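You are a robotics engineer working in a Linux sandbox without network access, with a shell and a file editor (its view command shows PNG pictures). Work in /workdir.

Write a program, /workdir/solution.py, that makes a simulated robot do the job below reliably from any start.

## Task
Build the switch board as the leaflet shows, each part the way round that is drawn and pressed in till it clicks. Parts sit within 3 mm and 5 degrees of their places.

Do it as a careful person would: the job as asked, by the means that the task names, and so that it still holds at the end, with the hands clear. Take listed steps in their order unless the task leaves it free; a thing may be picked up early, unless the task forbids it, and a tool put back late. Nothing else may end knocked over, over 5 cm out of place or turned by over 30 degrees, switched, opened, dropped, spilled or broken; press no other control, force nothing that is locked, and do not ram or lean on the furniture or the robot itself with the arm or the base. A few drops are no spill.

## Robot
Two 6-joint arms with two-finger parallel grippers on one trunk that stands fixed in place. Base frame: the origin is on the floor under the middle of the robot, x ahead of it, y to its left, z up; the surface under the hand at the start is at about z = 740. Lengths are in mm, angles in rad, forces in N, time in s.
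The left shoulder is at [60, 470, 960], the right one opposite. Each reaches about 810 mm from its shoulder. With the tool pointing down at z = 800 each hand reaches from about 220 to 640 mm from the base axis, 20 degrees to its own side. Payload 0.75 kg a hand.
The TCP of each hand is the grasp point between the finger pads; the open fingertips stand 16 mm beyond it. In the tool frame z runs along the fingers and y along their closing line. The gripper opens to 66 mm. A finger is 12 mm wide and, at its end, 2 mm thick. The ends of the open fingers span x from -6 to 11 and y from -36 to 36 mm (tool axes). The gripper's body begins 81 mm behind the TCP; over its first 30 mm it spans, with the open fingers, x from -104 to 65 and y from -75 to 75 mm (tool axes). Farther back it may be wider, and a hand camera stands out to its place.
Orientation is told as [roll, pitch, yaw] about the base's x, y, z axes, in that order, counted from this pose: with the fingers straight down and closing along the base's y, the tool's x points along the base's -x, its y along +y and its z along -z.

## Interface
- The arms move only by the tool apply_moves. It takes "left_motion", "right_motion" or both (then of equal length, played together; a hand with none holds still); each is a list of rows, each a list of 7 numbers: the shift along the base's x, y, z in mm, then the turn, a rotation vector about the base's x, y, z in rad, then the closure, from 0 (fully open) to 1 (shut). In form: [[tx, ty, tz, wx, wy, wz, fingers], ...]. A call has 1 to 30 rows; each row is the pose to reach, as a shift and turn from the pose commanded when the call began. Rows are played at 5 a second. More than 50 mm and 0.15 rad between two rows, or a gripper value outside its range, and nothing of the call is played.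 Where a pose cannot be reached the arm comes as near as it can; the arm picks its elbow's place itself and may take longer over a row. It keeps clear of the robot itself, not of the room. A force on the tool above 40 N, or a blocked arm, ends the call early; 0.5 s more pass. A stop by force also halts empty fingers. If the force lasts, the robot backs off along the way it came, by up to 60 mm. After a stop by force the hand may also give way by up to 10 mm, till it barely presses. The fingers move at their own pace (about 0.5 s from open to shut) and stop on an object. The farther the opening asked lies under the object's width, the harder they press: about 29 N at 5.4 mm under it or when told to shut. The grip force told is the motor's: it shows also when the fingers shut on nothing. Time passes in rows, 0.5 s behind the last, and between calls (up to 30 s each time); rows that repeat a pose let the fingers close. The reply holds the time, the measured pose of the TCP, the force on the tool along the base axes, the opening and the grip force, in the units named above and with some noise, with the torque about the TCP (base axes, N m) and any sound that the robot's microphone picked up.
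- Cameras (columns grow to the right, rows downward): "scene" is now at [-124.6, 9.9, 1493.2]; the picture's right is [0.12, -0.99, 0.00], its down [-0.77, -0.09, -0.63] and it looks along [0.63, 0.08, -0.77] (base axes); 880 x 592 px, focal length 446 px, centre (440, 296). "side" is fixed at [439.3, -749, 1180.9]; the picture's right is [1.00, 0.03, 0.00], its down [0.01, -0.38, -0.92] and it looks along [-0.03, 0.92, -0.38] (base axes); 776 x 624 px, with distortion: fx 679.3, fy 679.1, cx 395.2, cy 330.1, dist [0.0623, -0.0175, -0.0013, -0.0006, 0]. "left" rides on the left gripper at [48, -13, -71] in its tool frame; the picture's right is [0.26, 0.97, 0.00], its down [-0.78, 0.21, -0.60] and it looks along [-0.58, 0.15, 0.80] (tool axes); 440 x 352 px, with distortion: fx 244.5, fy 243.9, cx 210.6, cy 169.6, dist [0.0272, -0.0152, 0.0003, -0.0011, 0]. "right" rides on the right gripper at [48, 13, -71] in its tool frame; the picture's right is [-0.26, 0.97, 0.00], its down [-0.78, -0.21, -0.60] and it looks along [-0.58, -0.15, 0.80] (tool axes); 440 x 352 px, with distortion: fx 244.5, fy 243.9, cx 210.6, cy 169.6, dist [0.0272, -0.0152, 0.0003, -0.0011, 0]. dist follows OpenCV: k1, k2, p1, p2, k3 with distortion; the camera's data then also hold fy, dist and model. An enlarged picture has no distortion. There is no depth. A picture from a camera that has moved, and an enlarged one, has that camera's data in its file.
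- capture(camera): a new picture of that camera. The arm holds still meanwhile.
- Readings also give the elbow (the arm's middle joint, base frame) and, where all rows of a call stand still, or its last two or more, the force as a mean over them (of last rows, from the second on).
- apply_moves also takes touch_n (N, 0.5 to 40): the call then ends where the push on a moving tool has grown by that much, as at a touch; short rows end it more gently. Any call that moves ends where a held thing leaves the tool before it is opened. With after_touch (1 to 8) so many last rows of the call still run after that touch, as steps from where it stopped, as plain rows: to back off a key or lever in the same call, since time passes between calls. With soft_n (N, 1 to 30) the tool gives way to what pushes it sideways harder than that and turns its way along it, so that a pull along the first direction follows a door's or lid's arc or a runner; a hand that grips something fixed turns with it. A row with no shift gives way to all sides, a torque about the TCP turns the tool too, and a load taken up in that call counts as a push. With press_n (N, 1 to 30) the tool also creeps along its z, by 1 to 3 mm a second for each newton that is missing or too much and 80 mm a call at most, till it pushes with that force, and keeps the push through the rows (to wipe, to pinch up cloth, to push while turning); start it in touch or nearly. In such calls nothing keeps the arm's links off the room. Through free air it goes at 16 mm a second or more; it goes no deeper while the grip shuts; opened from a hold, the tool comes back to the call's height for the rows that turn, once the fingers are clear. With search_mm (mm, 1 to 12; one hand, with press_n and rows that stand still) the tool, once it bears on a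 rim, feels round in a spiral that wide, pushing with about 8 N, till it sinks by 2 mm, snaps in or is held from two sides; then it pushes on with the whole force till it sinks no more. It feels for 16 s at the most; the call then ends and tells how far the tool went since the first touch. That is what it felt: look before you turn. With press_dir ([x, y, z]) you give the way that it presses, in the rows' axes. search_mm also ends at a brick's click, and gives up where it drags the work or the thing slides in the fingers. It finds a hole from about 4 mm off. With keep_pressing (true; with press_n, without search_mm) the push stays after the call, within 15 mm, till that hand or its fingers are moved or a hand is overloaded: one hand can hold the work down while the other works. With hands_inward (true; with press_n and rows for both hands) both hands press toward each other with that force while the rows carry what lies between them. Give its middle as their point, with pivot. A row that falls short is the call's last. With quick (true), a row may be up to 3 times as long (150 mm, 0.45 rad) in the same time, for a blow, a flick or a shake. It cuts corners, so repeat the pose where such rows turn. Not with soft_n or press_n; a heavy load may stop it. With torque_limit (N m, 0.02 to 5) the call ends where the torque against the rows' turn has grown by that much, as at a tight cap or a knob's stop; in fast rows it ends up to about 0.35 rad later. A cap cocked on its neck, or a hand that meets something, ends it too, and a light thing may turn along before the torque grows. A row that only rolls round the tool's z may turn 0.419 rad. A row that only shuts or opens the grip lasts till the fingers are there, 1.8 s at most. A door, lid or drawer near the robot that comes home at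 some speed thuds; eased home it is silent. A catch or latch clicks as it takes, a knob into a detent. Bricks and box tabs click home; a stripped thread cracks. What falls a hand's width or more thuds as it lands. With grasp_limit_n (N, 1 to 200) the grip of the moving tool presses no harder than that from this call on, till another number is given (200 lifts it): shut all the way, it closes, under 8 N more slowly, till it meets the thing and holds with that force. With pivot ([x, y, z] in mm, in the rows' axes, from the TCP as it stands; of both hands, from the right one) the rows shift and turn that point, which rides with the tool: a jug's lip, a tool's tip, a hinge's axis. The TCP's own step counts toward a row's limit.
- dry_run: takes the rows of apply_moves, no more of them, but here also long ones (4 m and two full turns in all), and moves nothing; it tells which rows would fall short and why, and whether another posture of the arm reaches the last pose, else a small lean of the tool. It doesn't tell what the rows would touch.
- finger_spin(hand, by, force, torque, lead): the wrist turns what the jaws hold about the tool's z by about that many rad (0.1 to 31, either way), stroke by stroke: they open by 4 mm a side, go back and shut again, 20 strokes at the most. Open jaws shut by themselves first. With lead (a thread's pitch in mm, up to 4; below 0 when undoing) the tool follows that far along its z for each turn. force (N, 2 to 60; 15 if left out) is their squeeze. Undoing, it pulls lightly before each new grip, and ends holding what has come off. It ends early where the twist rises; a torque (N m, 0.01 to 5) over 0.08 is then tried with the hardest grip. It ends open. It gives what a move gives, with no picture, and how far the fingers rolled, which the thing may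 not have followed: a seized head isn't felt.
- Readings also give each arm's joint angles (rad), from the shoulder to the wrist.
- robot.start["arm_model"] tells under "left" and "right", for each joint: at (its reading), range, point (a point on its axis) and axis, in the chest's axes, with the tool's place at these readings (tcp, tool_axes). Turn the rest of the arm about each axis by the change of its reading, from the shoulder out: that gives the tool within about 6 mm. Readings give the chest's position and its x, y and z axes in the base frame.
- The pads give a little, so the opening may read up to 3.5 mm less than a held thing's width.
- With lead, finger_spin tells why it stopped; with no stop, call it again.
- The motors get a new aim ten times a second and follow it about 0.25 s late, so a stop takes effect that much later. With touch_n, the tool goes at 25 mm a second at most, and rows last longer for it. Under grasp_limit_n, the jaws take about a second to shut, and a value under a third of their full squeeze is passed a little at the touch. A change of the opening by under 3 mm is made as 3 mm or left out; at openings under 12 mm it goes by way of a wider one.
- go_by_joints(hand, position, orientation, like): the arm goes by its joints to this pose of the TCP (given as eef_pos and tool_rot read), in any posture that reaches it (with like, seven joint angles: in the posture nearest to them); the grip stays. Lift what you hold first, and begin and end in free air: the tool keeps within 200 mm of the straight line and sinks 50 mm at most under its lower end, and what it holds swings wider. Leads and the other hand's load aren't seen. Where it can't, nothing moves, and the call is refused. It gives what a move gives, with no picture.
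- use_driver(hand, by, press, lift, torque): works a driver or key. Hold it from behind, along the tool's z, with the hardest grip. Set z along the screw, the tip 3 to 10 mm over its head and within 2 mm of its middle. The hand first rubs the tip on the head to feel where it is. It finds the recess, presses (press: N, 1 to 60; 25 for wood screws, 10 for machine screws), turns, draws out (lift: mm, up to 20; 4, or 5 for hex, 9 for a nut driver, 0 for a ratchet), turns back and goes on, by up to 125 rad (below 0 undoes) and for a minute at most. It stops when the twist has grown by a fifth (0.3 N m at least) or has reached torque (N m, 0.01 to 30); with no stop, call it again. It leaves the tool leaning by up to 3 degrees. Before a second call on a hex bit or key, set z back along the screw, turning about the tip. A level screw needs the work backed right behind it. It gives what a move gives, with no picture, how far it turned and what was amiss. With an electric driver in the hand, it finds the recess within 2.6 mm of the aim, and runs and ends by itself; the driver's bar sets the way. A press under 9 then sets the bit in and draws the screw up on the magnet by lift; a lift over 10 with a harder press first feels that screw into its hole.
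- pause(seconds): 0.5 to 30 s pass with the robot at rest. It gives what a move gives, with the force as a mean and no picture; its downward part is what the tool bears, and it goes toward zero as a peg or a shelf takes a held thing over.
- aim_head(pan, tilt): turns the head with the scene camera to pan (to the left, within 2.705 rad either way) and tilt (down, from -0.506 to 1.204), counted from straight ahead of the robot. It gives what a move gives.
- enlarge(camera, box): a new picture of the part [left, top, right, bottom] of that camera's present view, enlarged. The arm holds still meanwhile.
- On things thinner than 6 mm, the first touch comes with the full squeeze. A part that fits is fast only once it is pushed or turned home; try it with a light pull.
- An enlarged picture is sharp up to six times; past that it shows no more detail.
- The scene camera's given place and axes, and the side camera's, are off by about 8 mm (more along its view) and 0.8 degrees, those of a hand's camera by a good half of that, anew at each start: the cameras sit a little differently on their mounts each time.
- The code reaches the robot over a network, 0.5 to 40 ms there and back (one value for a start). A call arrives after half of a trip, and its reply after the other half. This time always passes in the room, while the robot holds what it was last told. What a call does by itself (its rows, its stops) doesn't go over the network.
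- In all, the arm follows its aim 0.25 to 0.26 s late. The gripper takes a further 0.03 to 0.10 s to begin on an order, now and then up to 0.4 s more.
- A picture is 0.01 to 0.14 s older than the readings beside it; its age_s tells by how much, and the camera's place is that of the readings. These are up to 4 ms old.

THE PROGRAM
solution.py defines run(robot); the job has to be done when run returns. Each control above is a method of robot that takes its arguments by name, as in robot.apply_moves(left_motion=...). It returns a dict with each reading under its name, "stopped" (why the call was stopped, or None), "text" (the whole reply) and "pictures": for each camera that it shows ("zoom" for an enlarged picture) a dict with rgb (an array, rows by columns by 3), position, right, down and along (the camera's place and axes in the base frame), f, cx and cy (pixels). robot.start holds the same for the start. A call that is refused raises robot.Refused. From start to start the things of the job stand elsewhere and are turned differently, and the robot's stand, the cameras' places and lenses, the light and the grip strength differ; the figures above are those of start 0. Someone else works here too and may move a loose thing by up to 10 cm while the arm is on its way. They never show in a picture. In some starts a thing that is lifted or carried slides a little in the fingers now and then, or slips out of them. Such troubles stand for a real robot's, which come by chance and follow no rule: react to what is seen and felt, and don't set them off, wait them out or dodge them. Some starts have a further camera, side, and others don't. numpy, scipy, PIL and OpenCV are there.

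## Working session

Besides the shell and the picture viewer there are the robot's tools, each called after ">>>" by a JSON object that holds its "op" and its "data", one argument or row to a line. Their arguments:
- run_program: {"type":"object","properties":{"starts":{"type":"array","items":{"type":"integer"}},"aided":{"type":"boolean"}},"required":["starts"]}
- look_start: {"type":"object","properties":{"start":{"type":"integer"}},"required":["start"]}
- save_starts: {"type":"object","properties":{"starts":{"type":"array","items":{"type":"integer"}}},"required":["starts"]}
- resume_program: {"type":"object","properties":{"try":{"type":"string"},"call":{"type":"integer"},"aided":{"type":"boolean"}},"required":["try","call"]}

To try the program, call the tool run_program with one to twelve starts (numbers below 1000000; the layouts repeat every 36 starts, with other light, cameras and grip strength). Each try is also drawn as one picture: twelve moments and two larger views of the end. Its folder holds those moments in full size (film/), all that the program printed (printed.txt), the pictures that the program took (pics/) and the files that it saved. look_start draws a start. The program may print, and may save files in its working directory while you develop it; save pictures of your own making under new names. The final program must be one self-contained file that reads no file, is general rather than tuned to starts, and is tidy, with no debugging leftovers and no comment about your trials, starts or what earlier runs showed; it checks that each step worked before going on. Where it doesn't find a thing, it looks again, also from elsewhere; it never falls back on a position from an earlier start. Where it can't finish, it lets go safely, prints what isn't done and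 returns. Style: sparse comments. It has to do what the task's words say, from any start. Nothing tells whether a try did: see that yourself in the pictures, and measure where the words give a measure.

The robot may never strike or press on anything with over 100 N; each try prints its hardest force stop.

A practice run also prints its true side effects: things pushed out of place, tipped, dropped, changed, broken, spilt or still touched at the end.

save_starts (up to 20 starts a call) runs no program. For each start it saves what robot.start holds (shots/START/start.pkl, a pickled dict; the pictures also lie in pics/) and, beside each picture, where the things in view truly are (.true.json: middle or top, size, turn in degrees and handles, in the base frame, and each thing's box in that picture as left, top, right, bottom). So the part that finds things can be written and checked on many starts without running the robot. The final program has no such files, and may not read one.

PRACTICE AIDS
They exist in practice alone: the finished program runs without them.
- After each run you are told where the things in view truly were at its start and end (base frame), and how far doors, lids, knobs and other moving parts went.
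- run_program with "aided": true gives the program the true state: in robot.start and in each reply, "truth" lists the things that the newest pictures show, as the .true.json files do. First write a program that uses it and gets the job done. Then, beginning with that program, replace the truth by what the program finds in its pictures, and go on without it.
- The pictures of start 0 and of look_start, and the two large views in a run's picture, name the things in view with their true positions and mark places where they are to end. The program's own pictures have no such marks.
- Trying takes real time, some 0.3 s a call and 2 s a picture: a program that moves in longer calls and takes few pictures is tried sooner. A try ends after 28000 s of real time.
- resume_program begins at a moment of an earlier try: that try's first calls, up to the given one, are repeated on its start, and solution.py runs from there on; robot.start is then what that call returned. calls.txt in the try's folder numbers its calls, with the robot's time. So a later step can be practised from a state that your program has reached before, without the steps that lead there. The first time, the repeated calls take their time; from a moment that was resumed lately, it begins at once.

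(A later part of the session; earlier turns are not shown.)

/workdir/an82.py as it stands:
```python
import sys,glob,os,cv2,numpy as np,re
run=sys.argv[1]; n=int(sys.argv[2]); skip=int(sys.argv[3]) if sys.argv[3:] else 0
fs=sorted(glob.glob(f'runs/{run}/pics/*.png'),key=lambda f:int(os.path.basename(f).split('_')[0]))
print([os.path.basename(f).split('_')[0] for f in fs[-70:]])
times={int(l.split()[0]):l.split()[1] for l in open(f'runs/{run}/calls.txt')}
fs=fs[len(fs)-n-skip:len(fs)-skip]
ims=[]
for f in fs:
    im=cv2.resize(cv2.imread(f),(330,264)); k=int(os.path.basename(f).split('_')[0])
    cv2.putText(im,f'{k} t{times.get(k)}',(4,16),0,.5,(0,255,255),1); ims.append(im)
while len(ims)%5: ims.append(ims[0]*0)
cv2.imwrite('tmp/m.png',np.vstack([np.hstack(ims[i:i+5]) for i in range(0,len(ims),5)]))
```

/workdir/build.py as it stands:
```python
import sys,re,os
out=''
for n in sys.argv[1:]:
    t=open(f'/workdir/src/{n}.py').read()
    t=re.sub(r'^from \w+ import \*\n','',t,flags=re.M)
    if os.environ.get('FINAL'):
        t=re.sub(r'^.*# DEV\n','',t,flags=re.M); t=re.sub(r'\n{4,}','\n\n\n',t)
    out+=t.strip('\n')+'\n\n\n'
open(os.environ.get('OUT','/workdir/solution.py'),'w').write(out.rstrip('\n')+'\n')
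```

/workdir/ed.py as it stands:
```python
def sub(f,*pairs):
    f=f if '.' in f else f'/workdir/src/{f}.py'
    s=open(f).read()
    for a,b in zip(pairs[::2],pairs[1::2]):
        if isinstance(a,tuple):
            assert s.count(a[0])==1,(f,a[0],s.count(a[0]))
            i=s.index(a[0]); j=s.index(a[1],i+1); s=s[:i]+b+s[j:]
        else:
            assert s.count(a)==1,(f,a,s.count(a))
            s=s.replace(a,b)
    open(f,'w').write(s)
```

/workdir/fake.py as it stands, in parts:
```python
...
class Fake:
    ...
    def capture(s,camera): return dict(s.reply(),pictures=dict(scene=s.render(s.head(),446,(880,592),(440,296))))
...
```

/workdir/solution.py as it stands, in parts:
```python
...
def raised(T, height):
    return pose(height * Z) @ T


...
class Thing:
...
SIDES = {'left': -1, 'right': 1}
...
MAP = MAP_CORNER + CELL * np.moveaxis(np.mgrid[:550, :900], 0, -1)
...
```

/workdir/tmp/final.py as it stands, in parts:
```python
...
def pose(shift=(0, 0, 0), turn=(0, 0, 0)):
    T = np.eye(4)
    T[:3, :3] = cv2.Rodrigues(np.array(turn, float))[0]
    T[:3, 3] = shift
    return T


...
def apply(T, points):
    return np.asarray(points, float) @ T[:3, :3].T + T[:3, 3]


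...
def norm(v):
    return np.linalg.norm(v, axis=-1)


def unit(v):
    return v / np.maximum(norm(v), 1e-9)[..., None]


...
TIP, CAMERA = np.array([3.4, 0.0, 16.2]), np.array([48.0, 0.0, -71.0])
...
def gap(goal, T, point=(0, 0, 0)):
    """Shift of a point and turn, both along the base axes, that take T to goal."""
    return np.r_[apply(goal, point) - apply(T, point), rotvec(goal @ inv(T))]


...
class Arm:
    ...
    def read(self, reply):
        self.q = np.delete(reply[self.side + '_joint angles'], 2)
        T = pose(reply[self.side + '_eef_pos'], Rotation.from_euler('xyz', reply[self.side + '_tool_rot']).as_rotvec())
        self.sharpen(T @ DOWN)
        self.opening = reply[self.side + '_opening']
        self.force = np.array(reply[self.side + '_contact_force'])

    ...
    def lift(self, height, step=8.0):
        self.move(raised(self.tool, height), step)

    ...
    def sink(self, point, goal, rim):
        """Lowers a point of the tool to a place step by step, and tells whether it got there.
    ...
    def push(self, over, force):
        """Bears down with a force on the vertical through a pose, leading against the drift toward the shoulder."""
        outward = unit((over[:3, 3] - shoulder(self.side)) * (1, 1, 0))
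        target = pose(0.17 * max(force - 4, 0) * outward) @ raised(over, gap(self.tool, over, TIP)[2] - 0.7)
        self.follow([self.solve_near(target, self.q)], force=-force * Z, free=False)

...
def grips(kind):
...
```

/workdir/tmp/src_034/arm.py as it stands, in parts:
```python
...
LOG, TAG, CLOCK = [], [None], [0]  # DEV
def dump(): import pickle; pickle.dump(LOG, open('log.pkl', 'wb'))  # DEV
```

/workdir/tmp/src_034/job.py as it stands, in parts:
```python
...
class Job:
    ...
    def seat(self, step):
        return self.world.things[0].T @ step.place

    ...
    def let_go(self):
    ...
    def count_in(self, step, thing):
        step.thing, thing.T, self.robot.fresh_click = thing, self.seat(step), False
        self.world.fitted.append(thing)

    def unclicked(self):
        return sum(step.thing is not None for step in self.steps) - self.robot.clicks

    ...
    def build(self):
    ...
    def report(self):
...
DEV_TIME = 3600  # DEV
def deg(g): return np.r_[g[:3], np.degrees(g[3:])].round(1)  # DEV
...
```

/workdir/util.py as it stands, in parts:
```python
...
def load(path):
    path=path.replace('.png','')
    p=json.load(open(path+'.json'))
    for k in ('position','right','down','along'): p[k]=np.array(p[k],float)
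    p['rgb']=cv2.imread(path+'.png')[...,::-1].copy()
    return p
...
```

View /workdir/tmp/m.png

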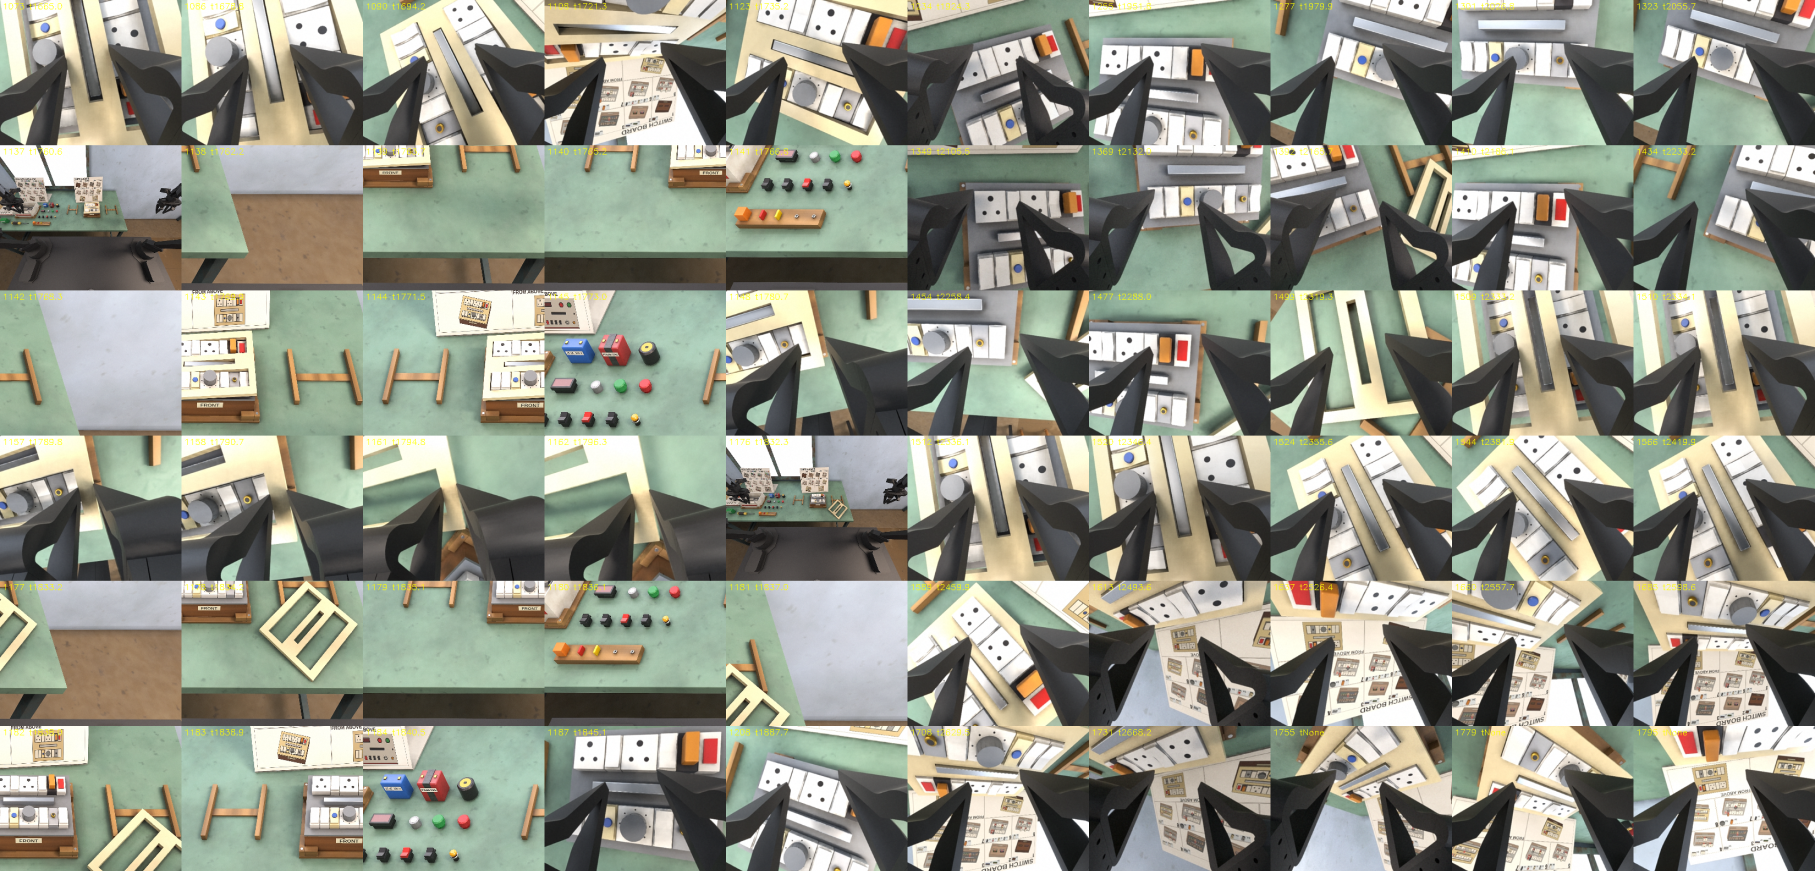

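```bash
cd /workdir; cp -r src tmp/src_035; cat src/x11.py; grep -n "CARRY cover" -B8 runs/028_start71/printed.txt | cut -c1-150; awk '$2>1465 && $2<1500' runs/028_start71/calls.txt; ls runs/028_start71; grep -n "def press" -A48 src/job.py | cut -c1-200 | head -52; grep -n "def push" -A7 src/arm.py; tail -32 src/job.py | cut -c1-200
```

```text
def run(robot):
    np.set_printoptions(precision=1, suppress=True, linewidth=200)
    robot.start['pictures'] = {s: robot.capture(camera=s)['pictures'][s] for s in SIDES}
    job = Job(robot); w = job.world
    w.correction = np.array([[0.999994, -1.9e-05, -0.003408, 2.544795], [-2e-05, 0.999934, -0.01146, 8.557526], [0.003408, 0.01146, 0.999929, -8.138149], [0.0, 0.0, 0.0, 1.0]]); box = Thing('box', np.array([[0.999933, -0.011546, 0.0, 542.286895], [0.011546, 0.999933, 0.0, 89.879166], [0.0, 0.0, 1.0, 740.0], [0.0, 0.0, 0.0, 1.0]])); w.things, w.fitted = [box], [box]
    for step in job.steps[:4]:
        t = Thing(step.kind, job.seat(step)); w.things.append(t); job.count_in(step, t); step.has_clicked = True
    job.robot.clicks = 4
    for a in job.arms: a.parked = True
    w.things += [Thing(k, np.array(T)) for k, T in [('cover', [[0.9999, -0.0116, 0.0013, 570.0746], [0.0116, 0.9999, 0.0002, -194.8754], [-0.0013, -0.0002, 1.0, 761.2034], [0.0, 0.0, 0.0, 1.0]]), ('regulator', [[-0.3129, 0.9498, 0.0, 334.6314], [-0.9498, -0.3129, -0.0, 442.6523], [-0.0, 0.0, 1.0, 740.0], [0.0, 0.0, 0.0, 1.0]]), ('aerial outlet', [[-0.5723, -0.82, 0.0, 394.4271], [0.82, -0.5723, 0.0, -0.0453], [0.0, 0.0, 1.0, 740.0], [0.0, 0.0, 0.0, 1.0]]), ('switch', [[0.9824, -0.187, 0.0, 341.6522], [0.187, 0.9824, 0.0, 79.2159], [0.0, 0.0, 1.0, 740.0], [0.0, 0.0, 0.0, 1.0]]), ('switch', [[-0.1863, -0.9825, 0.0, 373.4527], [0.9825, -0.1863, 0.0, 550.362], [0.0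, 0.0, 1.0, 740.0], [0.0, 0.0, 0.0, 1.0]]), ('switch', [[-0.4992, -0.8665, 0.0, 441.8379], [0.8665, -0.4992, 0.0, -124.5035], [0.0, 0.0, 1.0, 740.0], [0.0, 0.0, 0.0, 1.0]]), ('switch', [[-0.928, -0.3726, 0.0, 327.1308], [0.3726, -0.928, 0.0, -13.5063], [0.0, 0.0, 1.0, 740.0], [0.0, 0.0, 0.0, 1.0]]), ('switch', [[0.9962, -0.0875, 0.0, 390.3591], [0.0875, 0.9962, 0.0, -208.3393], [0.0, 0.0, 1.0, 740.0], [0.0, 0.0, 0.0, 1.0]]), ('switch', [[0.9644, -0.2645, 0.0, 356.674], [0.2645, 0.9644, 0.0, -149.3373], [0.0, 0.0, 1.0, 740.0], [0.0, 0.0, 0.0, 1.0]]), ('bell push', [[0.0029, -1.0, 0.0, 420.3255], [1.0, 0.0029, 0.0, 69.1138], [0.0, 0.0, 1.0, 740.0], [0.0, 0.0, 0.0, 1.0]]), ('neon', [[0.9993, -0.0362, 0.0, 384.2992], [0.0362, 0.9993, 0.0, 271.2984], [0.0, 0.0, 1.0, 740.0], [0.0, 0.0, 0.0, 1.0]]), ('fuse base', [[-0.074, -0.9973, 0.0, 387.7433], [0.9973, -0.074, 0.0, -88.5086], [0.0, 0.0, 1.0, 740.0], [0.0, 0.0, 0.0, 1.0]]), ('knob', [[0.9998, 0.0191, 0.0, 327.408], [-0.0191, 0.9998, 0.0, -207.9535], [0.0, 0.0, 1.0, 740.0], [0.0, 0.0, 0.0, 1.0]]), ('fuse carrier', [[-0.0694, -0.9976, 0.0, 385.0186], [0.9976, -0.0694, 0.0, 321.3531], [0.0, 0.0, 1.0, 740.0], [0.0, 0.0, 0.0, 1.0]])]]
    job.steps = job.steps[:5]
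    global DEV_TIME; DEV_TIME = 1100
    def truth():
        r = robot.capture(camera='scene'); print('TRUTH', [str(t)[:150] for t in r.get('truth', []) if 'frame' in str(t)], 'unclicked', job.unclicked())
    try:
        job.build(); job.leave(); dump(); truth()
        for step, spot in ((job.steps[3], (14, -14)), (job.steps[2], (0, 50))):
            seat = job.seat(step)
            arm, tool, opening = plan_press(job.arms, Terrain(w, step.thing), step, seat)
            goal = seat @ flat(*spot, 0) @ tool; tips = apply(goal, TIP)
            for way in (-1, 1):
                if job.unclicked(): break
                job.approach(arm, goal, 30, 50, step.thing); arm.grip(0)
                arm.move(raised(goal, 8), 6, free=False); arm.sink(TIP, tips - Z, tips[2] + 1)
                out = unit((tips - shoulder(arm.side)) * (1, 1, 0))
                try:
                    for force, d in ((8, 0), (16, 0), (24, 0), (28, 0), (28, 3), (28, 6), (28, 10), (33, 10), (33, 16)):
                        if job.unclicked(): break
                        arm.push(pose(way * d * out) @ goal, force)
                        print('  X', force, way * d, deg(gap(arm.tool, goal, TIP))[:3], arm.force)
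                    arm.push(arm.tool, 0)
                except Setback as stop:
                    print('STOP')
                arm.lift(25)
        job.park(); truth()
        for _ in range(2):
            if job.unclicked():
                job.press_again(job.steps[2]); job.park(); truth()
    except Exception:
        import traceback; print(traceback.format_exc())
    job.leave(); dump(); print(' ' * 3200)
    import resource; print('MB', resource.getrusage(0).ru_maxrss >> 10)
597-locate right 0.51 1176 10 [0.5 0.4 0.1] [-0.2  0.3 -0.1]
598- fit knob 0.55 [-0.5  0.2 -0.5 -0.   0.3  0. ]
599-  push 4 [-0.  -0.7  1.5 -0.  -0.  -0. ] [-5.8 -7.1  5.8]
600-  push 8 [-0.5 -0.9  1.4 -0.   0.3  0. ] [-4.8 -4.7 10.8]
601-  push 12 [-0.6 -1.3  0.9 -0.3  0.3  0.1] [-5.5 -7.  14.7]
602-    heard: snap
603-  push 15 [-0.9 -1.6  0.3 -0.4  0.4  0.1] [-6.3 -7.9 15.2]
604-STEP cover [0. 0.]
605:CARRY cover right cost 1.41 w 44 tilt -40 tip 0 [  0. -16.  -0.] spare 71,19 FINAL t 1486.2
950 1465.1 s apply_moves
951 1465.1 s enlarge
952 1466.8 s apply_moves
953 1468.3 s apply_moves
954 1469.3 s apply_moves
955 1470.2 s apply_moves
956 1471.1 s apply_moves
957 1472.1 s apply_moves
958 1473.0 s apply_moves
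959 1474.0 s apply_moves
960 1474.9 s apply_moves
961 1475.8 s apply_moves
962 1476.8 s apply_moves
963 1478.3 s apply_moves
964 1479.8 s apply_moves
965 1481.4 s apply_moves
966 1482.9 s apply_moves
967 1484.4 s apply_moves
968 1486.2 s apply_moves
969 1493.6 s apply_moves
970 1496.2 s apply_moves
971 1496.2 s enlarge
972 1498.5 s apply_moves
973 1499.4 s apply_moves
calls.txt
film
film.png
log.pkl
pics
printed.txt
solution.py
322:    def press(self, step, thing):
323-        """Pushes a part that stands in its place with the fingertips, harder and harder, till it clicks."""
324-        TAG[0] = 'press'  # DEV
325-        seat, clicks = self.seat(step), self.robot.clicks
326-        arm, tool, opening = plan_press(self.arms, Terrain(self.world, thing), step, seat)
327-        print(' press', arm.side, 'tilt', round(np.degrees(np.arccos(-tool[2, 2]))), 'spare', round(float(arm.solve(seat @ tool)[1])))  # DEV
328-        view = self.approach(arm, seat @ tool, step.entry + 14, max(opening, 50), thing)
329-        self.refit(view, thing, (IN_PLACE, ANYHOW))
330-        if not self.stands_in(thing, step):
331-            return False
332-        step.presses += (tool,)
333-        there = inv(seat) @ thing.T
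334-        jammed = there[2, 3] > 4.5 and not thing.large
335-        high_side = np.clip(-there[:2, 2] / 0.08, -1, 1) * 0.55 * thing.shape.high[:2] * (jammed and not opening)
336-        goal = seat @ flat(*high_side, 0) @ tool
337-        tips = apply(goal, TIP)
338-        arm.grip(opening)
339-        arm.move(raised(goal, max(there[2, 3], 2) + 8), 6, free=False)
340-        arm.sink(TIP, tips - Z, tips[2] + 1)
341-        try:
342-            for force in (4, 8, 12, 15, 18, 21, 24, 27, 30):
343-                height = gap(arm.tool, goal, TIP)[2]
344-                if self.robot.clicks > clicks or norm(gap(goal, arm.tool, TIP)[:2]) > 5:
345-                    break
346-                if force > 12 and (height > 4.5 or high_side.any()):
347-                    break
348-                arm.push(goal, force)
349-                print('  push', force, deg(gap(arm.tool, goal, TIP)), arm.force)  # DEV
350-            arm.push(goal, 0)
351-        except Setback as stop:
352-            print('STOP', end=' ')  # DEV
353-            print(stop)
354-        if height > 4.5:
355-            thing.T = raised(thing.T, height - there[2, 3])
356-        else:
357-            thing.T = seat @ flat(0, 0, 2, yaw_of(there))
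358-        arm.lift(25)
359-        return self.robot.clicks > clicks
360-
361-    # ------------------------------------------------------------ the steps
362-
363-    def stands_in(self, thing, step):
364-        """Whether a part is far enough in the place of a step to be pressed home."""
365-        there = inv(self.seat(step)) @ thing.T
366-        top = apply(there, 0.6 * thing.shape.high[2] * Z)
367-        turned = wrap(yaw_of(there), 2 * np.pi / len(symmetries(step.kind)))
368-        return (thing.kind == step.kind and norm(top[:2]) < 3.5 and tilt_of(there) < 0.25 and abs(turned) < 0.2
369-                and there[2, 3] < (step.entry - 1.5 if len(step.presses) < 3 else 4.5))
370-
--
424:    def press_again(self, step):
425-        thing, step.thing = step.thing, None
243:    def push(self, over, force):
244-        """Bears down with a force on the vertical through a pose, leading against the drift toward the shoulder."""
245-        outward = unit((over[:3, 3] - shoulder(self.side)) * (1, 1, 0))
246-        target = pose(0.17 * max(force - 4, 0) * outward) @ raised(over, gap(self.tool, over, TIP)[2] - 0.7)
247-        self.follow([self.solve_near(target, self.q)], force=-force * Z, free=False)
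248-
249-    def grip(self, opening, **options):
250-        self.closure = float(np.clip(1 - opening / 66, 0, 1))
                print(setback)

    def report(self):
        left = [step.kind for step in self.steps if not step.thing]
        if left:
            print('Not done, still to be fitted:', ', '.join(left))
        elif self.unclicked() > 0:
            print('Not done: all parts are in their places, but one was heard to pop out and not to click in again.')
        else:
            print('All parts have clicked in.')


DEV_TIME = 3600  # DEV
def deg(g): return np.r_[g[:3], np.degrees(g[3:])].round(1)  # DEV
def note(what, job, **k): LOG.append(dict(note=what, things=[(t.kind, t.T, t in job.world.fitted) for t in job.world.things if not (job.carry and job.carry.thing is t)], **k))  # DEV
def describe(t): return f"{t.arm.side} cost {t.cost:.2f} w {t.grip.width:.0f} tilt {np.degrees(np.arccos(-t.grip.tool[2,2]))*np.sign(-t.grip.tool[2,0]+1e-9):.0f} tip {t.grip.swing} {apply(t.grip.tool,


def run(robot):
    np.set_printoptions(precision=1, suppress=True, linewidth=200)  # DEV
    job = Job(robot)
    try:
        job.build()
    except Exception:  # DEV
        import traceback; print(traceback.format_exc())  # DEV
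    finally:
        job.leave()
    dump()  # DEV
    print(' ' * 3200)  # DEV
    import resource; u = resource.getrusage(0); print('MB', u.ru_maxrss >> 10, 'cpu', round(u.ru_utime), 't', CLOCK[0])  # DEV
    print('not done:', [step.kind for step in job.steps if not step.thing], job.unclicked())  # DEV
    job.report()
```

```bash
cd /workdir && export OMP_NUM_THREADS=1 OPENBLAS_NUM_THREADS=1 && python3 - <<'E'
from ed import sub
sub('arm','''    def push(self, over, force):
''','''    def push(self, over, force, drag=0):
''','force=-force * Z, free=False)','force=drag - force * Z, free=False)',
'''    def grip(self, opening, **options):''','''    def slide_in(self, goal, way):
        """Drags what hangs on a rim under the fingertips to the side, till it drops to their goal."""
        for pull in (0, 1, 2, 3, 4):
            miss = gap(self.tool, goal, TIP)
            if miss[2] > 4.5 and norm(miss[:2]) < 7:
                self.push(goal, 4, pull * way)
                print('  drag', pull, way.round(1), deg(gap(self.tool, goal, TIP)), self.force)  # DEV

    def grip(self, opening, **options):''')
sub('job','''        try:
            for force in (4, 8, 12, 15''','''        try:
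            if thing.large:
                arm.slide_in(goal, seat[:3, :2] @ -unit(there[:2, 3] + 60 * there[:2, 2]))
            for force in (4, 8, 12, 15''')
E
grep -n "note(" src/job.py | cut -c1-220; python3 - <<'E'
import pickle,numpy as np
L=pickle.load(open('/workdir/runs/028_start71/log.pkl','rb'))
N=[e for e in L if 'note' in e]
print(len(L),[(e['note'],list(e)) for e in N[:2]+N[-2:]])
print([list(e) for e in L[-8:]])
E
```

```text
105:        note('world', self, correction=self.world.correction)  # DEV
121:                note('around', self, tool=arm.tool, mount=arm.mount)  # DEV
129:        note('refit', self, kind=thing.kind, prior=thing.T, T=T, score=score)  # DEV
180:        note('held', self, kind=carry.thing.kind, prior=known, T=T, score=score)  # DEV
195:        note('board', self, prior=seat, T=fit.T, score=fit.score, held=held[0][1], kind=carry.thing.kind)  # DEV
520:def note(what, job, **k): LOG.append(dict(note=what, things=[(t.kind, t.T, t in job.world.fitted) for t in job.world.things if not (job.carry and job.carry.thing is t)], **k))  # DEV
1025 [('world', ['note', 'things', 'correction']), ('refit', ['note', 'things', 'kind', 'prior', 'T', 'score']), ('held', ['note', 'things', 'kind', 'prior', 'T', 'score']), ('refit', ['note', 'things', 'kind', 'prior', 'T', 'score'])]
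[['side', 'goal', 'aim', 'way', 'q', 'start', 'free', 'tool', 'force', 'push', 'tag'], ['side', 'goal', 'aim', 'way', 'q', 'start', 'free', 'tool', 'force', 'push', 'tag'], ['side', 'goal', 'aim', 'way', 'q', 'start', 'free', 'tool', 'force', 'push', 'tag'], ['side', 'goal', 'aim', 'way', 'q', 'start', 'free', 'tool', 'force', 'push', 'tag'], ['side', 'goal', 'aim', 'way', 'q', 'start', 'free', 'tool', 'force', 'push', 'tag'], ['side', 'goal', 'aim', 'way', 'q', 'start', 'free', 'tool', 'force', 'push', 'tag'], ['side', 'goal', 'aim', 'way', 'q', 'start', 'free', 'tool', 'force', 'push', 'tag'], ['side', 'goal', 'aim', 'way', 'q', 'start', 'free', 'tool', 'force', 'push', 'tag']]
```

```bash
cd /workdir && export OMP_NUM_THREADS=1 OPENBLAS_NUM_THREADS=1 && python3 - <<'E'
import pickle,numpy as np
L=pickle.load(open('/workdir/runs/028_start71/log.pkl','rb'))
e=[e for e in L if e.get('note')=='world'][-1]
T={k:t.round(6).tolist() for k,t,_ in e['things']}
open('src/x12.py','w').write(f'''
OFFSET = (0, 2.3)
def run(robot):
    np.set_printoptions(precision=1, suppress=True, linewidth=200)
    robot.start['pictures'] = {{s: robot.capture(camera=s)['pictures'][s] for s in SIDES}}
    job = Job(robot); w = job.world
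    w.correction = np.array({e['correction'].round(6).tolist()})
    box = Thing('box', np.array({T['box']})); w.things, w.fitted = [box], [box]
    for step in job.steps[:-1]:
        t = Thing(step.kind, job.seat(step)); w.things.append(t); job.count_in(step, t); step.has_clicked = True
    job.robot.clicks = 18
    w.things.append(Thing('cover', np.array({T['cover']})))
    w.inland = np.full(MAP.shape[:2], 150.0); w.bench = w.inland > 0; w.clutter = np.full(MAP.shape[:2], 830, np.float32)
    plain, plain_feel = job.insert, job.feel_in
    class Done(Exception): pass
    def feel(goal, rim):
        print('arrived', plain_feel(goal + (*OFFSET, 0), rim)); raise Done
    def insert(step):
        job.insert, job.feel_in, carry = plain, feel, job.carry
        try: plain(step)
        except Done:
            job.let_go(); carry.thing.T = raised(carry.goal, 2)
        finally: job.feel_in = plain_feel
    job.insert = insert
    global DEV_TIME; DEV_TIME = 1750
    try:
        job.build()
    except Exception:
        import traceback; print(traceback.format_exc())
    dump(); print('unclicked', job.unclicked()); job.report()
''')
E
grep -n "DEV_TIME" src/job.py | cut -c1-200; python3 build.py geom track parts kin arm survey world plan job x12 && python3 -c "import solution" && sed -n 1,200p fake.py | grep -n "def \|class " | cut -c1-120
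```

```text
481:            if CLOCK[0] > DEV_TIME: return  # DEV
518:DEV_TIME = 3600  # DEV
1:class StackTag:
2:    def __getitem__(s,k):
12:class Fake:
13:    class Refused(Exception): pass
14:    def __init__(s,n):
18:    def arm(s,k): a=Arm.__new__(Arm); a.side=k; return a
19:    def cam(s,k):
21:    def reply(s,text='',stopped=None):
26:    def render(s,T,f,size,c):
45:    def head(s): T=np.eye(4); c,n=np.cos(.9),np.sin(.9); T[:3]=np.c_[(0,-1,0),(-n,0,-c),(c,0,-n),(-125,0,1493)]; retu
46:    def aim_head(s,**k): return s.reply()
47:    def capture(s,camera): return dict(s.reply(),pictures=dict(scene=s.render(s.head(),446,(880,592),(440,296))))
48:    def enlarge(s,camera,box):
51:    def apply_moves(s,left_motion=None,right_motion=None,**o):
```

>>> {"op": "resume_program", "data": {
  "try": "028_start71",
  "call": 968
}}

```text
start 71: the program ran to its end; ended at 1701 s after 146 calls; force stops 0; side effects: none; picture: runs/036_start71/film.png
truly, at the start (base frame, mm): neutral link middle [395.0, -42.0, 751.0], turned 60.0 degrees; earth link middle [362.0, 255.0, 751.0], turned -165.0 degrees; grid frame middle [582.0, 292.0, 758.0], turned -92.0 degrees; three-pin outlet middle [454.0, 199.0, 754.0], turned -90.0 degrees; three-pin outlet middle [373.0, -276.0, 754.0], turned -119.0 degrees; fan regulator middle [438.0, 399.0, 759.0], turned -152.0 degrees; light switch middle [373.0, 480.0, 756.0], turned -90.0 degrees; light switch middle [433.0, -126.0, 756.0], turned 145.0 degrees; light switch middle [337.0, 327.0, 756.0], turned -9.0 degrees; light switch middle [560.0, 133.0, 756.0], turned 27.0 degrees; light switch middle [372.0, -215.0, 756.0], turned -92.0 degrees; light switch middle [421.0, -375.0, 756.0], turned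 -27.0 degrees; fuse base middle [349.0, 62.0, 754.0], turned 101.0 degrees; neon indicator middle [420.0, 24.0, 754.0], turned -66.0 degrees; bell push middle [360.0, -126.0, 756.0], turned 43.0 degrees; aerial outlet middle [419.0, 94.0, 757.0], turned 147.0 degrees
truly, at the end (base frame, mm): neutral link middle [555.0, 35.0, 761.0], turned 90.0 degrees; earth link middle [555.0, -55.0, 761.0], turned 90.0 degrees; grid frame middle [555.0, -10.0, 797.0], turned -89.0 degrees; three-pin outlet middle [599.0, 58.0, 793.0], turned -89.0 degrees; three-pin outlet middle [600.0, -10.0, 793.0], turned -89.0 degrees; fan regulator middle [510.0, -11.0, 798.0], turned 91.0 degrees; light switch middle [509.0, 68.0, 795.0], turned 91.0 degrees; light switch middle [511.0, -89.0, 795.0], turned 91.0 degrees; light switch middle [600.0, 24.0, 795.0], turned -89.0 degrees; light switch middle [510.0, 46.0, 795.0], turned 91.0 degrees; light switch middle [601.0, -43.0, 795.0], turned 91.0 degrees; light switch middle [511.0, -44.0, 795.0], turned 91.0 degrees; fuse base middle [601.0, -66.0, 793.0], turned 91.0 degrees; neon indicator middle [601.0, -88.0, 793.0], turned -89.0 degrees; bell push middle [510.0, 23.0, 795.0], turned 91.0 degrees; aerial outlet middle [511.0, -67.0, 795.0], turned 91.0 degrees
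y [546.6   6.1 800.1  -0.6  -0.9   0.2] False
SETBACK no grip takes the cover to its place
  found []
survey: missing [] box [552.   2.]
CARRY cover left cost 1.04 w 15 tilt -40 tip 0 [45. 98. -0.] spare 48,47 FINAL t 1592.7
 lies [554.6   9.6 816.1  -0.5   2.2   0.5]
locate left 0.54 208 16 [-1.2 -1.1  5.6] [ 1.3 -0.6 -0.4]
 fit cover 0.86 [ 1.4  1.8  0.7  0.3 -0.4 -0.2]
 at grip [ 0.4 -1.2 -0.2 -0.2 -0.4  0. ]
 opening 14.1 of 15.3
locate left 0.44 298 11 [-0.5 -2.2 -2.1] [-0.1  0.1 -0.2]
  held 0.7 [ 0.8 -0.   0.2 -0.1  0.1 -0.2] open 14.1
  board 0.49 274 [ 0.6  0.1 -0.3 -0.3  0.  -0.1]
   sink [-0.8  0.1 10. ]
   sink [-0.2  0.2  6.2]
   sink [-0.2  0.3  4.3]
   sink [ 0.4 -0.2  3.5]
   sink [ 1.1 -0.6  3.3]
   sink [ 1.4 -0.6  3.5]
  push 2.5 [ 1.5 -0.2  5. ]
   sink [ 1.4 -0.2 -inf]
   sink [ 1.5 -0.2 -inf]
  push 4.5 [1.5 0.4 3.5]
  push 0 [ 1.8 -0.2  3.7]
  held 0.71 [ 0.4 -0.1  0.   0.1 -0.4 -0.5] open 14.1
  there (0, 0) [ 1.5 -0.4 11.8  0.2  0.2  0.8] low 8.7 False
  board 0.51 202 [0.3 0.7 0.5 0.1 0.  0. ]
   sink [ 0.8 -0.4  8.4]
   sink [0.4 0.3 5.6]
   sink [ 0.9 -0.3  4.8]
   sink [0.2 0.2 3.3]
   sink [0.2 0.5 1.6]
   sink [0.3 0.3 1.3]
   sink [0.2 0.4 1.3]
  push 2.5 [0.3 0.4 4.2]
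  push 4.5 [0.3 0.8 3.1]
  push 0 [1.  1.1 3.6]
  held 0.74 [ 0.6 -0.1  0.5  0.2 -4.2 -0.4] open 14.1
  there (0, 0) [ 1.3  1.1 14.3 -1.5  2.1 -0.2] low 8.6 False
  board 0.48 206 [0.4 0.7 0.6 0.2 0.3 0.2]
   sink [ 0.3  0.4 16.7]
   sink [ 0.2 -0.3 14. ]
   sink [ 0.2 -0.3 11. ]
   sink [ 0.2 -0.   6.7]
   sink [ 0.6 -0.5  5.1]
   sink [ 1.  -0.8  5.2]
   sink [ 0.9 -0.8  4.8]
  push 2.5 [-0.5  0.5  2.1]
   sink [-0.6  0.4 -inf]
   sink [-0.5  0.4 -inf]
  push 4.5 [-0.9  0.4  0.3]
  held 0.61 [-0.2  0.1 -0.1 -0.4 -0.3 -0.6] open 14.1
  there (-1.4, 0) [ 0.1  0.3  9.8 -0.8  0.3  1.1] low 8.7 True
  let go 10.0
 press left tilt 40 spare 41
locate left 0.7 162 12 [ 0.2 -0.  -1.2] [0.1 0.5 0.1]
 fit cover 0.75 [ 0.3  0.  -0.2 -0.  -0.1  0.4]
  push 4 [ 0.1  0.6  2.2  0.1 -0.1  0.2] [ 15.7 -17.   -0.1]
  push 8 [-0.1  0.5  1.8  0.3  0.   0.5] [-11.2  11.2  12. ]
  push 12 [-0.2  0.7  1.6  0.5  0.2  0.8] [ 5.8 -7.  14.6]
  push 15 [-0.4  0.8  1.6  0.5  0.4  0.7] [ 4.8 -6.9 16.9]
  push 18 [-0.6  1.   1.4  0.6  0.5  0.9] [ 0.5 -0.7 19. ]
  push 21 [-1.4  2.1  1.6  0.9  0.9  1.1] [-2.4  1.2 21. ]
  push 24 [-1.5  2.3  1.5  0.9  1.1  1.2] [-3.   2.6 22.9]
    heard: snap
  push 27 [-2.3  3.4  0.4  1.1  1.5  1.7] [ 0.2 -2.  25.6]
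unclicked 0
All parts have clicked in.
```

```bash
cd /workdir; head -40 runs/036_start71/printed.txt | cut -c1-160; python3 an82.py 036_start71 35 8 >/dev/null; python3 - <<'E'
import cv2
m=cv2.imread('/workdir/tmp/m.png')
cv2.imwrite('/workdir/tmp/m.png',cv2.resize(m,None,fx=.6,fy=.6,interpolation=cv2.INTER_AREA))
E
```

```text
STEP cover [0. 0.]
  found []
survey: missing [] box [552.   2.]
camera left 0.61
locate left 0.42 210 80 [-3.9 12.4  0.7] [ 0.4 -0.2  1.3]
locate left 0.62 1499 29 [-1.5  0.4 -4.6] [ 0.6 -0.5 -1. ]
locate left 0.44 435 16 [ 1.  -0.7 -1.5] [-1.1  0.7 -0.4]
camera right 0.61
locate right 0.65 933 80 [-2.2 12.5 -0.3] [0.3 1.2 0.6]
locate right 0.61 1185 18 [ 2.2 -0.7  0.5] [-0.2 -0.5 -0.3]
locate right 0.55 701 16 [-1.8 -1.7 -0.5] [-0.5 -0.2 -0.1]
CARRY cover right cost 1.37 w 44 tilt -40 tip 0 [  0. -16.  -0.] spare 70,20 FINAL t 1538.2
locate right 0.83 709 25 [ 1.6 -0.8  2.1] [ 0.8 -0.5  0.6]
 fit cover 0.83 [-0.1  0.1 -0.  -0.1 -0.  -0. ]
 at grip [-0.1  0.  -0.  -0.3  0.3 -0.2]
 opening 42.6 of 43.9
locate right 0.52 549 12 [0.4 0.4 0. ] [-0.  -0.3 -0.4]
  held 0.79 [-2.4 -0.  -0.3 -0.1  0.1  0.2] open 42.6
  board 0.55 688 [-0.4 -0.   0.1  0.1 -0.2  0.2]
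   sink [-1.7 -1.6  5.7]
   sink [-0.6 -1.   2.1]
   sink [0.6 0.2 1. ]
   sink [0.5 0.3 0.9]
   sink [1.7 1.1 0.8]
  push 2.5 [2.4 1.9 4. ]
  push 4.5 [2.6 2.1 4.1]
  push 0 [2.6 3.5 4.4]
arrived False
  let go 10.0
 press right tilt 40 spare 53
locate right 0.24 207 11 [ 0.4 -0.6 -0.8] [ 0.3  0.1 -0.4]
locate right 0.18 208 56 [ 18.9 -22.5  -8.6] [ 0.1 -0.6 -0.9]
 fit cover 0.61 [-5.7  3.8 -4.6 -0.6 -0.9  0.1]
 no way [546.6   6.1 800.1  -0.6  -0.9   0.2] False
SETBACK no grip takes the cover to its place
  found []
survey: missing [] box [552.   2.]
CARRY cover left cost 1.04 w 15 tilt -40 tip 0 [45. 98. -0.] spare 48,47 FINAL t 1592.7
 lies [554.6   9.6 816.1  -0.5   2.2   0.5]
locate left 0.54 208 16 [-1.2 -1.1  5.6] [ 1.3 -0.6 -0.4]
```

```bash
cd /workdir && export OMP_NUM_THREADS=1 OPENBLAS_NUM_THREADS=1 && python3 - <<'E'
t=open('src/x12.py').read()
t=t.replace("OFFSET = (0, 2.3)","OFFSET = (0, 1.9)")
t=t.replace('''        print('arrived', plain_feel(goal + (*OFFSET, 0), rim)); raise Done
''','''        arm, point = job.carry.arm, job.carry.held[:3, 3]; TAG[0] = 'x'
        want = aim = goal + (*OFFSET, 0)
        for _ in range(6):
            arm.sink(point, np.r_[aim[:2], rim + 1.0], rim)
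            miss = apply(arm.tool, point) - want; print('inject', miss)
            if norm(miss[:2]) < 0.6: break
            aim = aim - 0.5 * miss; arm.lift(10, 5)
        raise Done
''')
open('src/x12.py','w').write(t)
E
python3 build.py geom track parts kin arm survey world plan job x12 && python3 -c "import solution"
```

```text
(no output)
```

>>> {"op": "resume_program", "data": {
  "try": "028_start71",
  "call": 968
}}

```text
start 71: the program ran to its end; ended at 1632 s after 90 calls; force stops 0; side effects: none; picture: runs/037_start71/film.png
truly, at the start (base frame, mm): neutral link middle [395.0, -42.0, 751.0], turned 60.0 degrees; earth link middle [362.0, 255.0, 751.0], turned -165.0 degrees; grid frame middle [582.0, 292.0, 758.0], turned -92.0 degrees; three-pin outlet middle [454.0, 199.0, 754.0], turned -90.0 degrees; three-pin outlet middle [373.0, -276.0, 754.0], turned -119.0 degrees; fan regulator middle [438.0, 399.0, 759.0], turned -152.0 degrees; light switch middle [373.0, 480.0, 756.0], turned -90.0 degrees; light switch middle [433.0, -126.0, 756.0], turned 145.0 degrees; light switch middle [337.0, 327.0, 756.0], turned -9.0 degrees; light switch middle [560.0, 133.0, 756.0], turned 27.0 degrees; light switch middle [372.0, -215.0, 756.0], turned -92.0 degrees; light switch middle [421.0, -375.0, 756.0], turned -27.0 degrees; fuse base middle [349.0, 62.0, 754.0], turned 101.0 degrees; neon indicator middle [420.0, 24.0, 754.0], turned -66.0 degrees; bell push middle [360.0, -126.0, 756.0], turned 43.0 degrees; aerial outlet middle [419.0, 94.0, 757.0], turned 147.0 degrees
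truly, at the end (base frame, mm): grid frame middle [555.0, -10.0, 797.0], turned -90.0 degrees; three-pin outlet middle [599.0, 58.0, 793.0], turned -90.0 degrees; three-pin outlet middle [600.0, -10.0, 793.0], turned -89.0 degrees; fan regulator middle [510.0, -10.0, 798.0], turned 90.0 degrees; light switch middle [509.0, 68.0, 795.0], turned 90.0 degrees; light switch middle [510.0, -89.0, 795.0], turned 90.0 degrees; light switch middle [599.0, 24.0, 795.0], turned -89.0 degrees; light switch middle [509.0, 46.0, 795.0], turned 91.0 degrees; light switch middle [600.0, -43.0, 795.0], turned 90.0 degrees; light switch middle [510.0, -44.0, 795.0], turned 91.0 degrees; fuse base middle [600.0, -66.0, 793.0], turned 90.0 degrees; neon indicator middle [600.0, -88.0, 793.0], turned -90.0 degrees; bell push middle [509.0, 23.0, 795.0], turned 91.0 degrees; aerial outlet middle [510.0, -67.0, 795.0], turned 91.0 degrees; regulator knob middle [510.0, -10.0, 815.0], turned 93.0 degrees; fuse carrier middle [600.0, -66.0, 810.0], turned -89.0 degrees
STEP cover [0. 0.]
  found []
survey: missing [] box [552.   2.]
camera left 0.6
locate left 0.38 214 80 [-3.9 13.3 -1.9] [ 0.1 -0.6  1.1]
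locate left 0.62 1501 29 [-1.9 -0.6 -3.4] [ 0.8 -0.3 -0.8]
locate left 0.43 423 16 [ 0.6 -1.  -1.7] [-1.   0.8 -0.3]
camera right 0.59
locate right 0.63 943 80 [-2.3 12.5 -0.4] [0.3 1.1 0.7]
locate right 0.62 1235 18 [ 2.3 -0.4  0.5] [-0.2 -0.5 -0.3]
locate right 0.56 730 16 [-1.6 -2.  -0.5] [-0.5 -0.2 -0.1]
CARRY cover right cost 1.39 w 44 tilt -40 tip 0 [  0. -16.  -0.] spare 70,19 FINAL t 1539.2
locate right 0.83 706 25 [ 1.7 -0.5  2.1] [ 0.8 -0.4  0.5]
 fit cover 0.83 [-0.1  0.1 -0.  -0.1 -0.  -0. ]
 at grip [-0.7  0.2 -1.9 -0.2 -0.3 -0.3]
 opening 42.6 of 43.9
locate right 0.51 538 12 [0.4 0.1 0.2] [ 0.  -0.4 -0.5]
  held 0.75 [ -2.8  -0.    0.7  -0.1 -10.9  -0.2] open 42.6
  board 0.61 569 [-0.6  0.   0.2  0.1 -0.2  0.1]
inject [-0.1  0.6  6. ]
  let go 10.0
 press right tilt 40 spare 53
locate right 0.12 196 11 [ 0.3 -0.1 -0.7] [ 0.   0.2 -0.2]
locate right 0.29 347 56 [  5.5  -4.  -21.2] [ 0.2 -1.2 -0.2]
 fit cover 0.26 [-0.6  0.3 -4.2 -0.1  1.3  0.4]
  drag 0 [-0.9 -0.5  0. ] [-2.3 -2.9 10.3 -0.8  0.4  0.3] [12.1 14.1  0.5]
  drag 1 [-0.9 -0.5  0. ] [-2.3 -2.5  9.9 -1.1  0.1  0.6] [-12.8 -14.8  10.3]
  drag 2 [-0.9 -0.5  0. ] [-2.4 -2.6  9.8 -1.1  0.1  0.5] [-2.8 -3.2 12.3]
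  drag 3 [-0.9 -0.5  0. ] [-2.5 -2.7  9.8 -1.4  0.1  0.8] [-10.5 -13.   10.4]
  drag 4 [-0.9 -0.5  0. ] [-2.6 -2.6  9.7 -1.4  0.1  0.7] [ 5.3  4.6 12.3]
  push 4 [-2.1 -2.5  9.9 -0.9  0.3  0.5] [-11.9  -9.4  13.1]
  push 8 [-2.  -2.9  9.7 -1.1  0.2  0.6] [-0.2  2.8 15.8]
  push 12 [-2.2 -3.   9.4 -1.6  0.1  1. ] [-9.3 -8.5 17.9]
 press right tilt 55 spare 56
locate right 0.72 298 11 [ 0.2 -0.4 -0.1] [-0.2  0.2 -0.2]
 fit cover 0.41 [ 0.6  0.5 -0.7  0.2 -0.5 -0.4]
  push 4 [ 0.4  0.5  0.8  0.1 -0.1 -0.1] [-4.5 -1.1  8.6]
  push 8 [ 0.   0.2  0.5 -0.1  0.   0.2] [-12.4  -8.1  12.8]
  push 12 [ 0.9  0.7  0.4 -0.   0.2 -0.1] [-8.2 -6.6 16.6]
  push 15 [ 0.9  1.1  0.2 -0.1 -0.  -0. ] [-6.4 -5.8 18.7]
    heard: snap
  push 18 [ 0.7  1.  -0.8 -0.2  0.1 -0.1] [-9.6 -6.9 22.2]
unclicked 0
All parts have clicked in.
```

```bash
cd /workdir && export OMP_NUM_THREADS=1 OPENBLAS_NUM_THREADS=1 && python3 - <<'E'
from ed import sub
sub('arm','self.push(goal, 4, pull * way)','self.push(pose(min(pull, 1.5) * way) @ self.tool, 4, pull * way)')
t=open('src/x12.py').read()
t=t.replace("    global DEV_TIME","    grips('cover')[:] = [g for g in grips('cover') if g.width < 30]\n    global DEV_TIME")
t=t.replace("rim + 1.0]","rim - 1.0]")
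open('src/x12.py','w').write(t)
E
python3 build.py geom track parts kin arm survey world plan job x12 && python3 -c "import solution"; python3 an82.py 037_start71 5 >/dev/null
```

```text
(no output)
```

View /workdir/tmp/m.png

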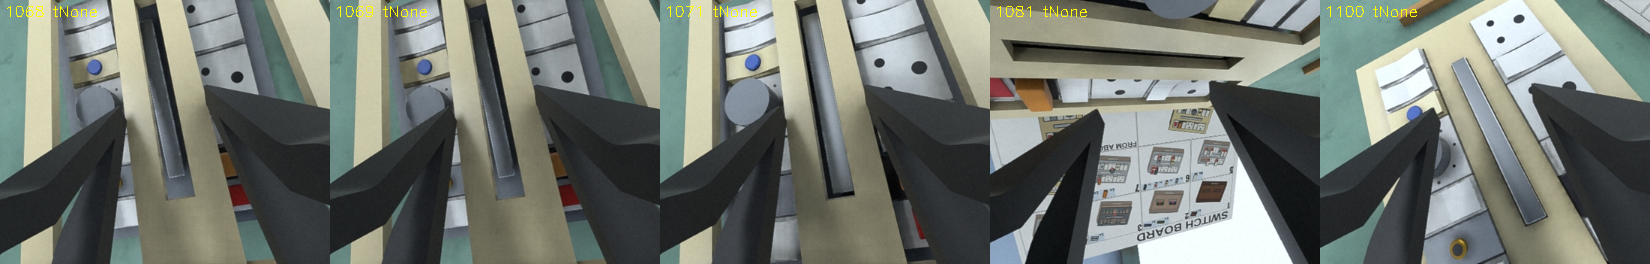

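>>> {"op": "resume_program", "data": {
  "try": "028_start71",
  "call": 968
}}

```text
start 71: the program ran to its end; ended at 1623 s after 87 calls; force stops 0; side effects: none; picture: runs/038_start71/film.png
truly, at the start (base frame, mm): neutral link middle [395.0, -42.0, 751.0], turned 60.0 degrees; earth link middle [362.0, 255.0, 751.0], turned -165.0 degrees; grid frame middle [582.0, 292.0, 758.0], turned -92.0 degrees; three-pin outlet middle [454.0, 199.0, 754.0], turned -90.0 degrees; three-pin outlet middle [373.0, -276.0, 754.0], turned -119.0 degrees; fan regulator middle [438.0, 399.0, 759.0], turned -152.0 degrees; light switch middle [373.0, 480.0, 756.0], turned -90.0 degrees; light switch middle [433.0, -126.0, 756.0], turned 145.0 degrees; light switch middle [337.0, 327.0, 756.0], turned -9.0 degrees; light switch middle [560.0, 133.0, 756.0], turned 27.0 degrees; light switch middle [372.0, -215.0, 756.0], turned -92.0 degrees; light switch middle [421.0, -375.0, 756.0], turned -27.0 degrees; fuse base middle [349.0, 62.0, 754.0], turned 101.0 degrees; neon indicator middle [420.0, 24.0, 754.0], turned -66.0 degrees; bell push middle [360.0, -126.0, 756.0], turned 43.0 degrees; aerial outlet middle [419.0, 94.0, 757.0], turned 147.0 degrees
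truly, at the end (base frame, mm): grid frame middle [555.0, -10.0, 797.0], turned -90.0 degrees; three-pin outlet middle [599.0, 58.0, 793.0], turned -90.0 degrees; three-pin outlet middle [600.0, -10.0, 793.0], turned -89.0 degrees; fan regulator middle [510.0, -11.0, 798.0], turned 90.0 degrees; light switch middle [509.0, 68.0, 795.0], turned 90.0 degrees; light switch middle [510.0, -89.0, 795.0], turned 90.0 degrees; light switch middle [600.0, 24.0, 795.0], turned -90.0 degrees; light switch middle [510.0, 46.0, 795.0], turned 91.0 degrees; light switch middle [600.0, -44.0, 795.0], turned 90.0 degrees; light switch middle [510.0, -44.0, 795.0], turned 90.0 degrees; fuse base middle [600.0, -66.0, 793.0], turned 90.0 degrees; neon indicator middle [600.0, -89.0, 793.0], turned -90.0 degrees; bell push middle [510.0, 23.0, 795.0], turned 90.0 degrees; aerial outlet middle [510.0, -67.0, 795.0], turned 90.0 degrees; regulator knob middle [510.0, -11.0, 815.0], turned 93.0 degrees; fuse carrier middle [600.0, -66.0, 810.0], turned -89.0 degrees
STEP cover [0. 0.]
  found []
survey: missing [] box [552.   2.]
camera left 0.6
locate left 0.39 206 80 [-3.3 12.3  0.7] [ 0.5 -0.2  1.1]
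locate left 0.62 1484 29 [-2.1  0.4 -4.2] [ 0.4 -0.4 -0.9]
locate left 0.46 477 16 [ 1.1 -0.7 -1.5] [-1.   0.8 -0.4]
camera right 0.6
locate right 0.63 944 80 [-2.2 12.3 -0.5] [0.3 1.2 0.6]
locate right 0.61 1199 18 [ 2.3 -0.4  0.4] [-0.2 -0.5 -0.4]
locate right 0.56 707 16 [-1.7 -1.9 -0.3] [-0.4 -0.2 -0.1]
CARRY cover right cost 1.43 w 19 tilt -30 tip 0 [-78. -15.  -1.] spare 150,67 FINAL t 1538.7
locate right 0.91 328 20 [ 1.7 -0.1  0.8] [ 0.7 -0.5  0.5]
 fit cover 0.91 [ 0.   0.  -0.1 -0.1  0.1 -0.1]
 at grip [ 0.6 -0.7 -0.6 -0.   0.9 -0.4]
 opening 17.9 of 19
locate right 0.5 231 11 [ 0.4  0.6 -0.3] [-0.1 -0.1 -0.5]
  held 0.66 [-1.6  0.   0.5  0.1 -0.1  0.8] open 17.9
  board 0.47 242 [-0.2  0.1 -0.1  0.  -0.   0.2]
inject [0.1 0.6 5.9]
  let go 10
 press right tilt 40 spare 53
locate right 0.28 196 12 [-0.3 -0.1 -0.1] [ 0.1 -0.2 -0.3]
locate right 0.32 202 56 [-0.4 -0.2 -0.1] [ 0.2 -0.2 -0.2]
 fit cover 0.68 [ 0.1  3.   5.2 -4.2  0.   0.2]
  drag 0 [-0. -1.  0.] [ 0.4  1.3  9.7  0.  -0.7  1.2] [-1.2  1.4  9.9]
  drag 1 [-0. -1.  0.] [ 0.8 -0.5  9.8 -0.3 -0.7  1.1] [ 5.1 12.1  1.7]
  drag 2 [-0. -1.  0.] [  8.3 -16.1   4.8  -1.    0.1  -0.4] [ 8.1 11.1  1.4]
 press right tilt 55 spare 56
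locate right 0.72 295 11 [-0.2  0.3  0.2] [-0.2  0.2 -0.1]
 fit cover 0.65 [-0.3 -2.6 -3.7  4.1 -0.1  0.2]
  push 4 [ 0.9  0.8  0.6  0.5  0.  -0.4] [12.3  6.3  6.4]
  push 8 [ 0.1  0.4  0.5 -0.1  0.2  0. ] [-11.2  -7.8  12.5]
  push 12 [ 0.3  0.8  0.4 -0.1 -0.   0.1] [-8.9 -6.  16.9]
  push 15 [ 1.   1.   0.2 -0.   0.2 -0.3] [-8.  -5.9 19.3]
    heard: snap
  push 18 [ 1.   0.9 -0.8 -0.2  0.1 -0.3] [-6.5 -4.3 21.2]
unclicked 0
All parts have clicked in.
```

```bash
cd /workdir && export OMP_NUM_THREADS=1 OPENBLAS_NUM_THREADS=1 && python3 - <<'E'
from ed import sub
sub('arm','for pull in (0, 1, 2, 3, 4):','for pull in (0, 0.5, 1, 1.5, 2, 3, 4):','@ self.tool, 4, pull * way)','@ self.tool, max(3, pull + 1), pull * way)')
t=open('src/x12.py').read()
t=t.replace("OFFSET = (0, 1.9)","OFFSET = (0, -2.2)")
open('src/x12.py','w').write(t)
E
python3 build.py geom track parts kin arm survey world plan job x12 && python3 -c "import solution"
```

```text
(no output)
```

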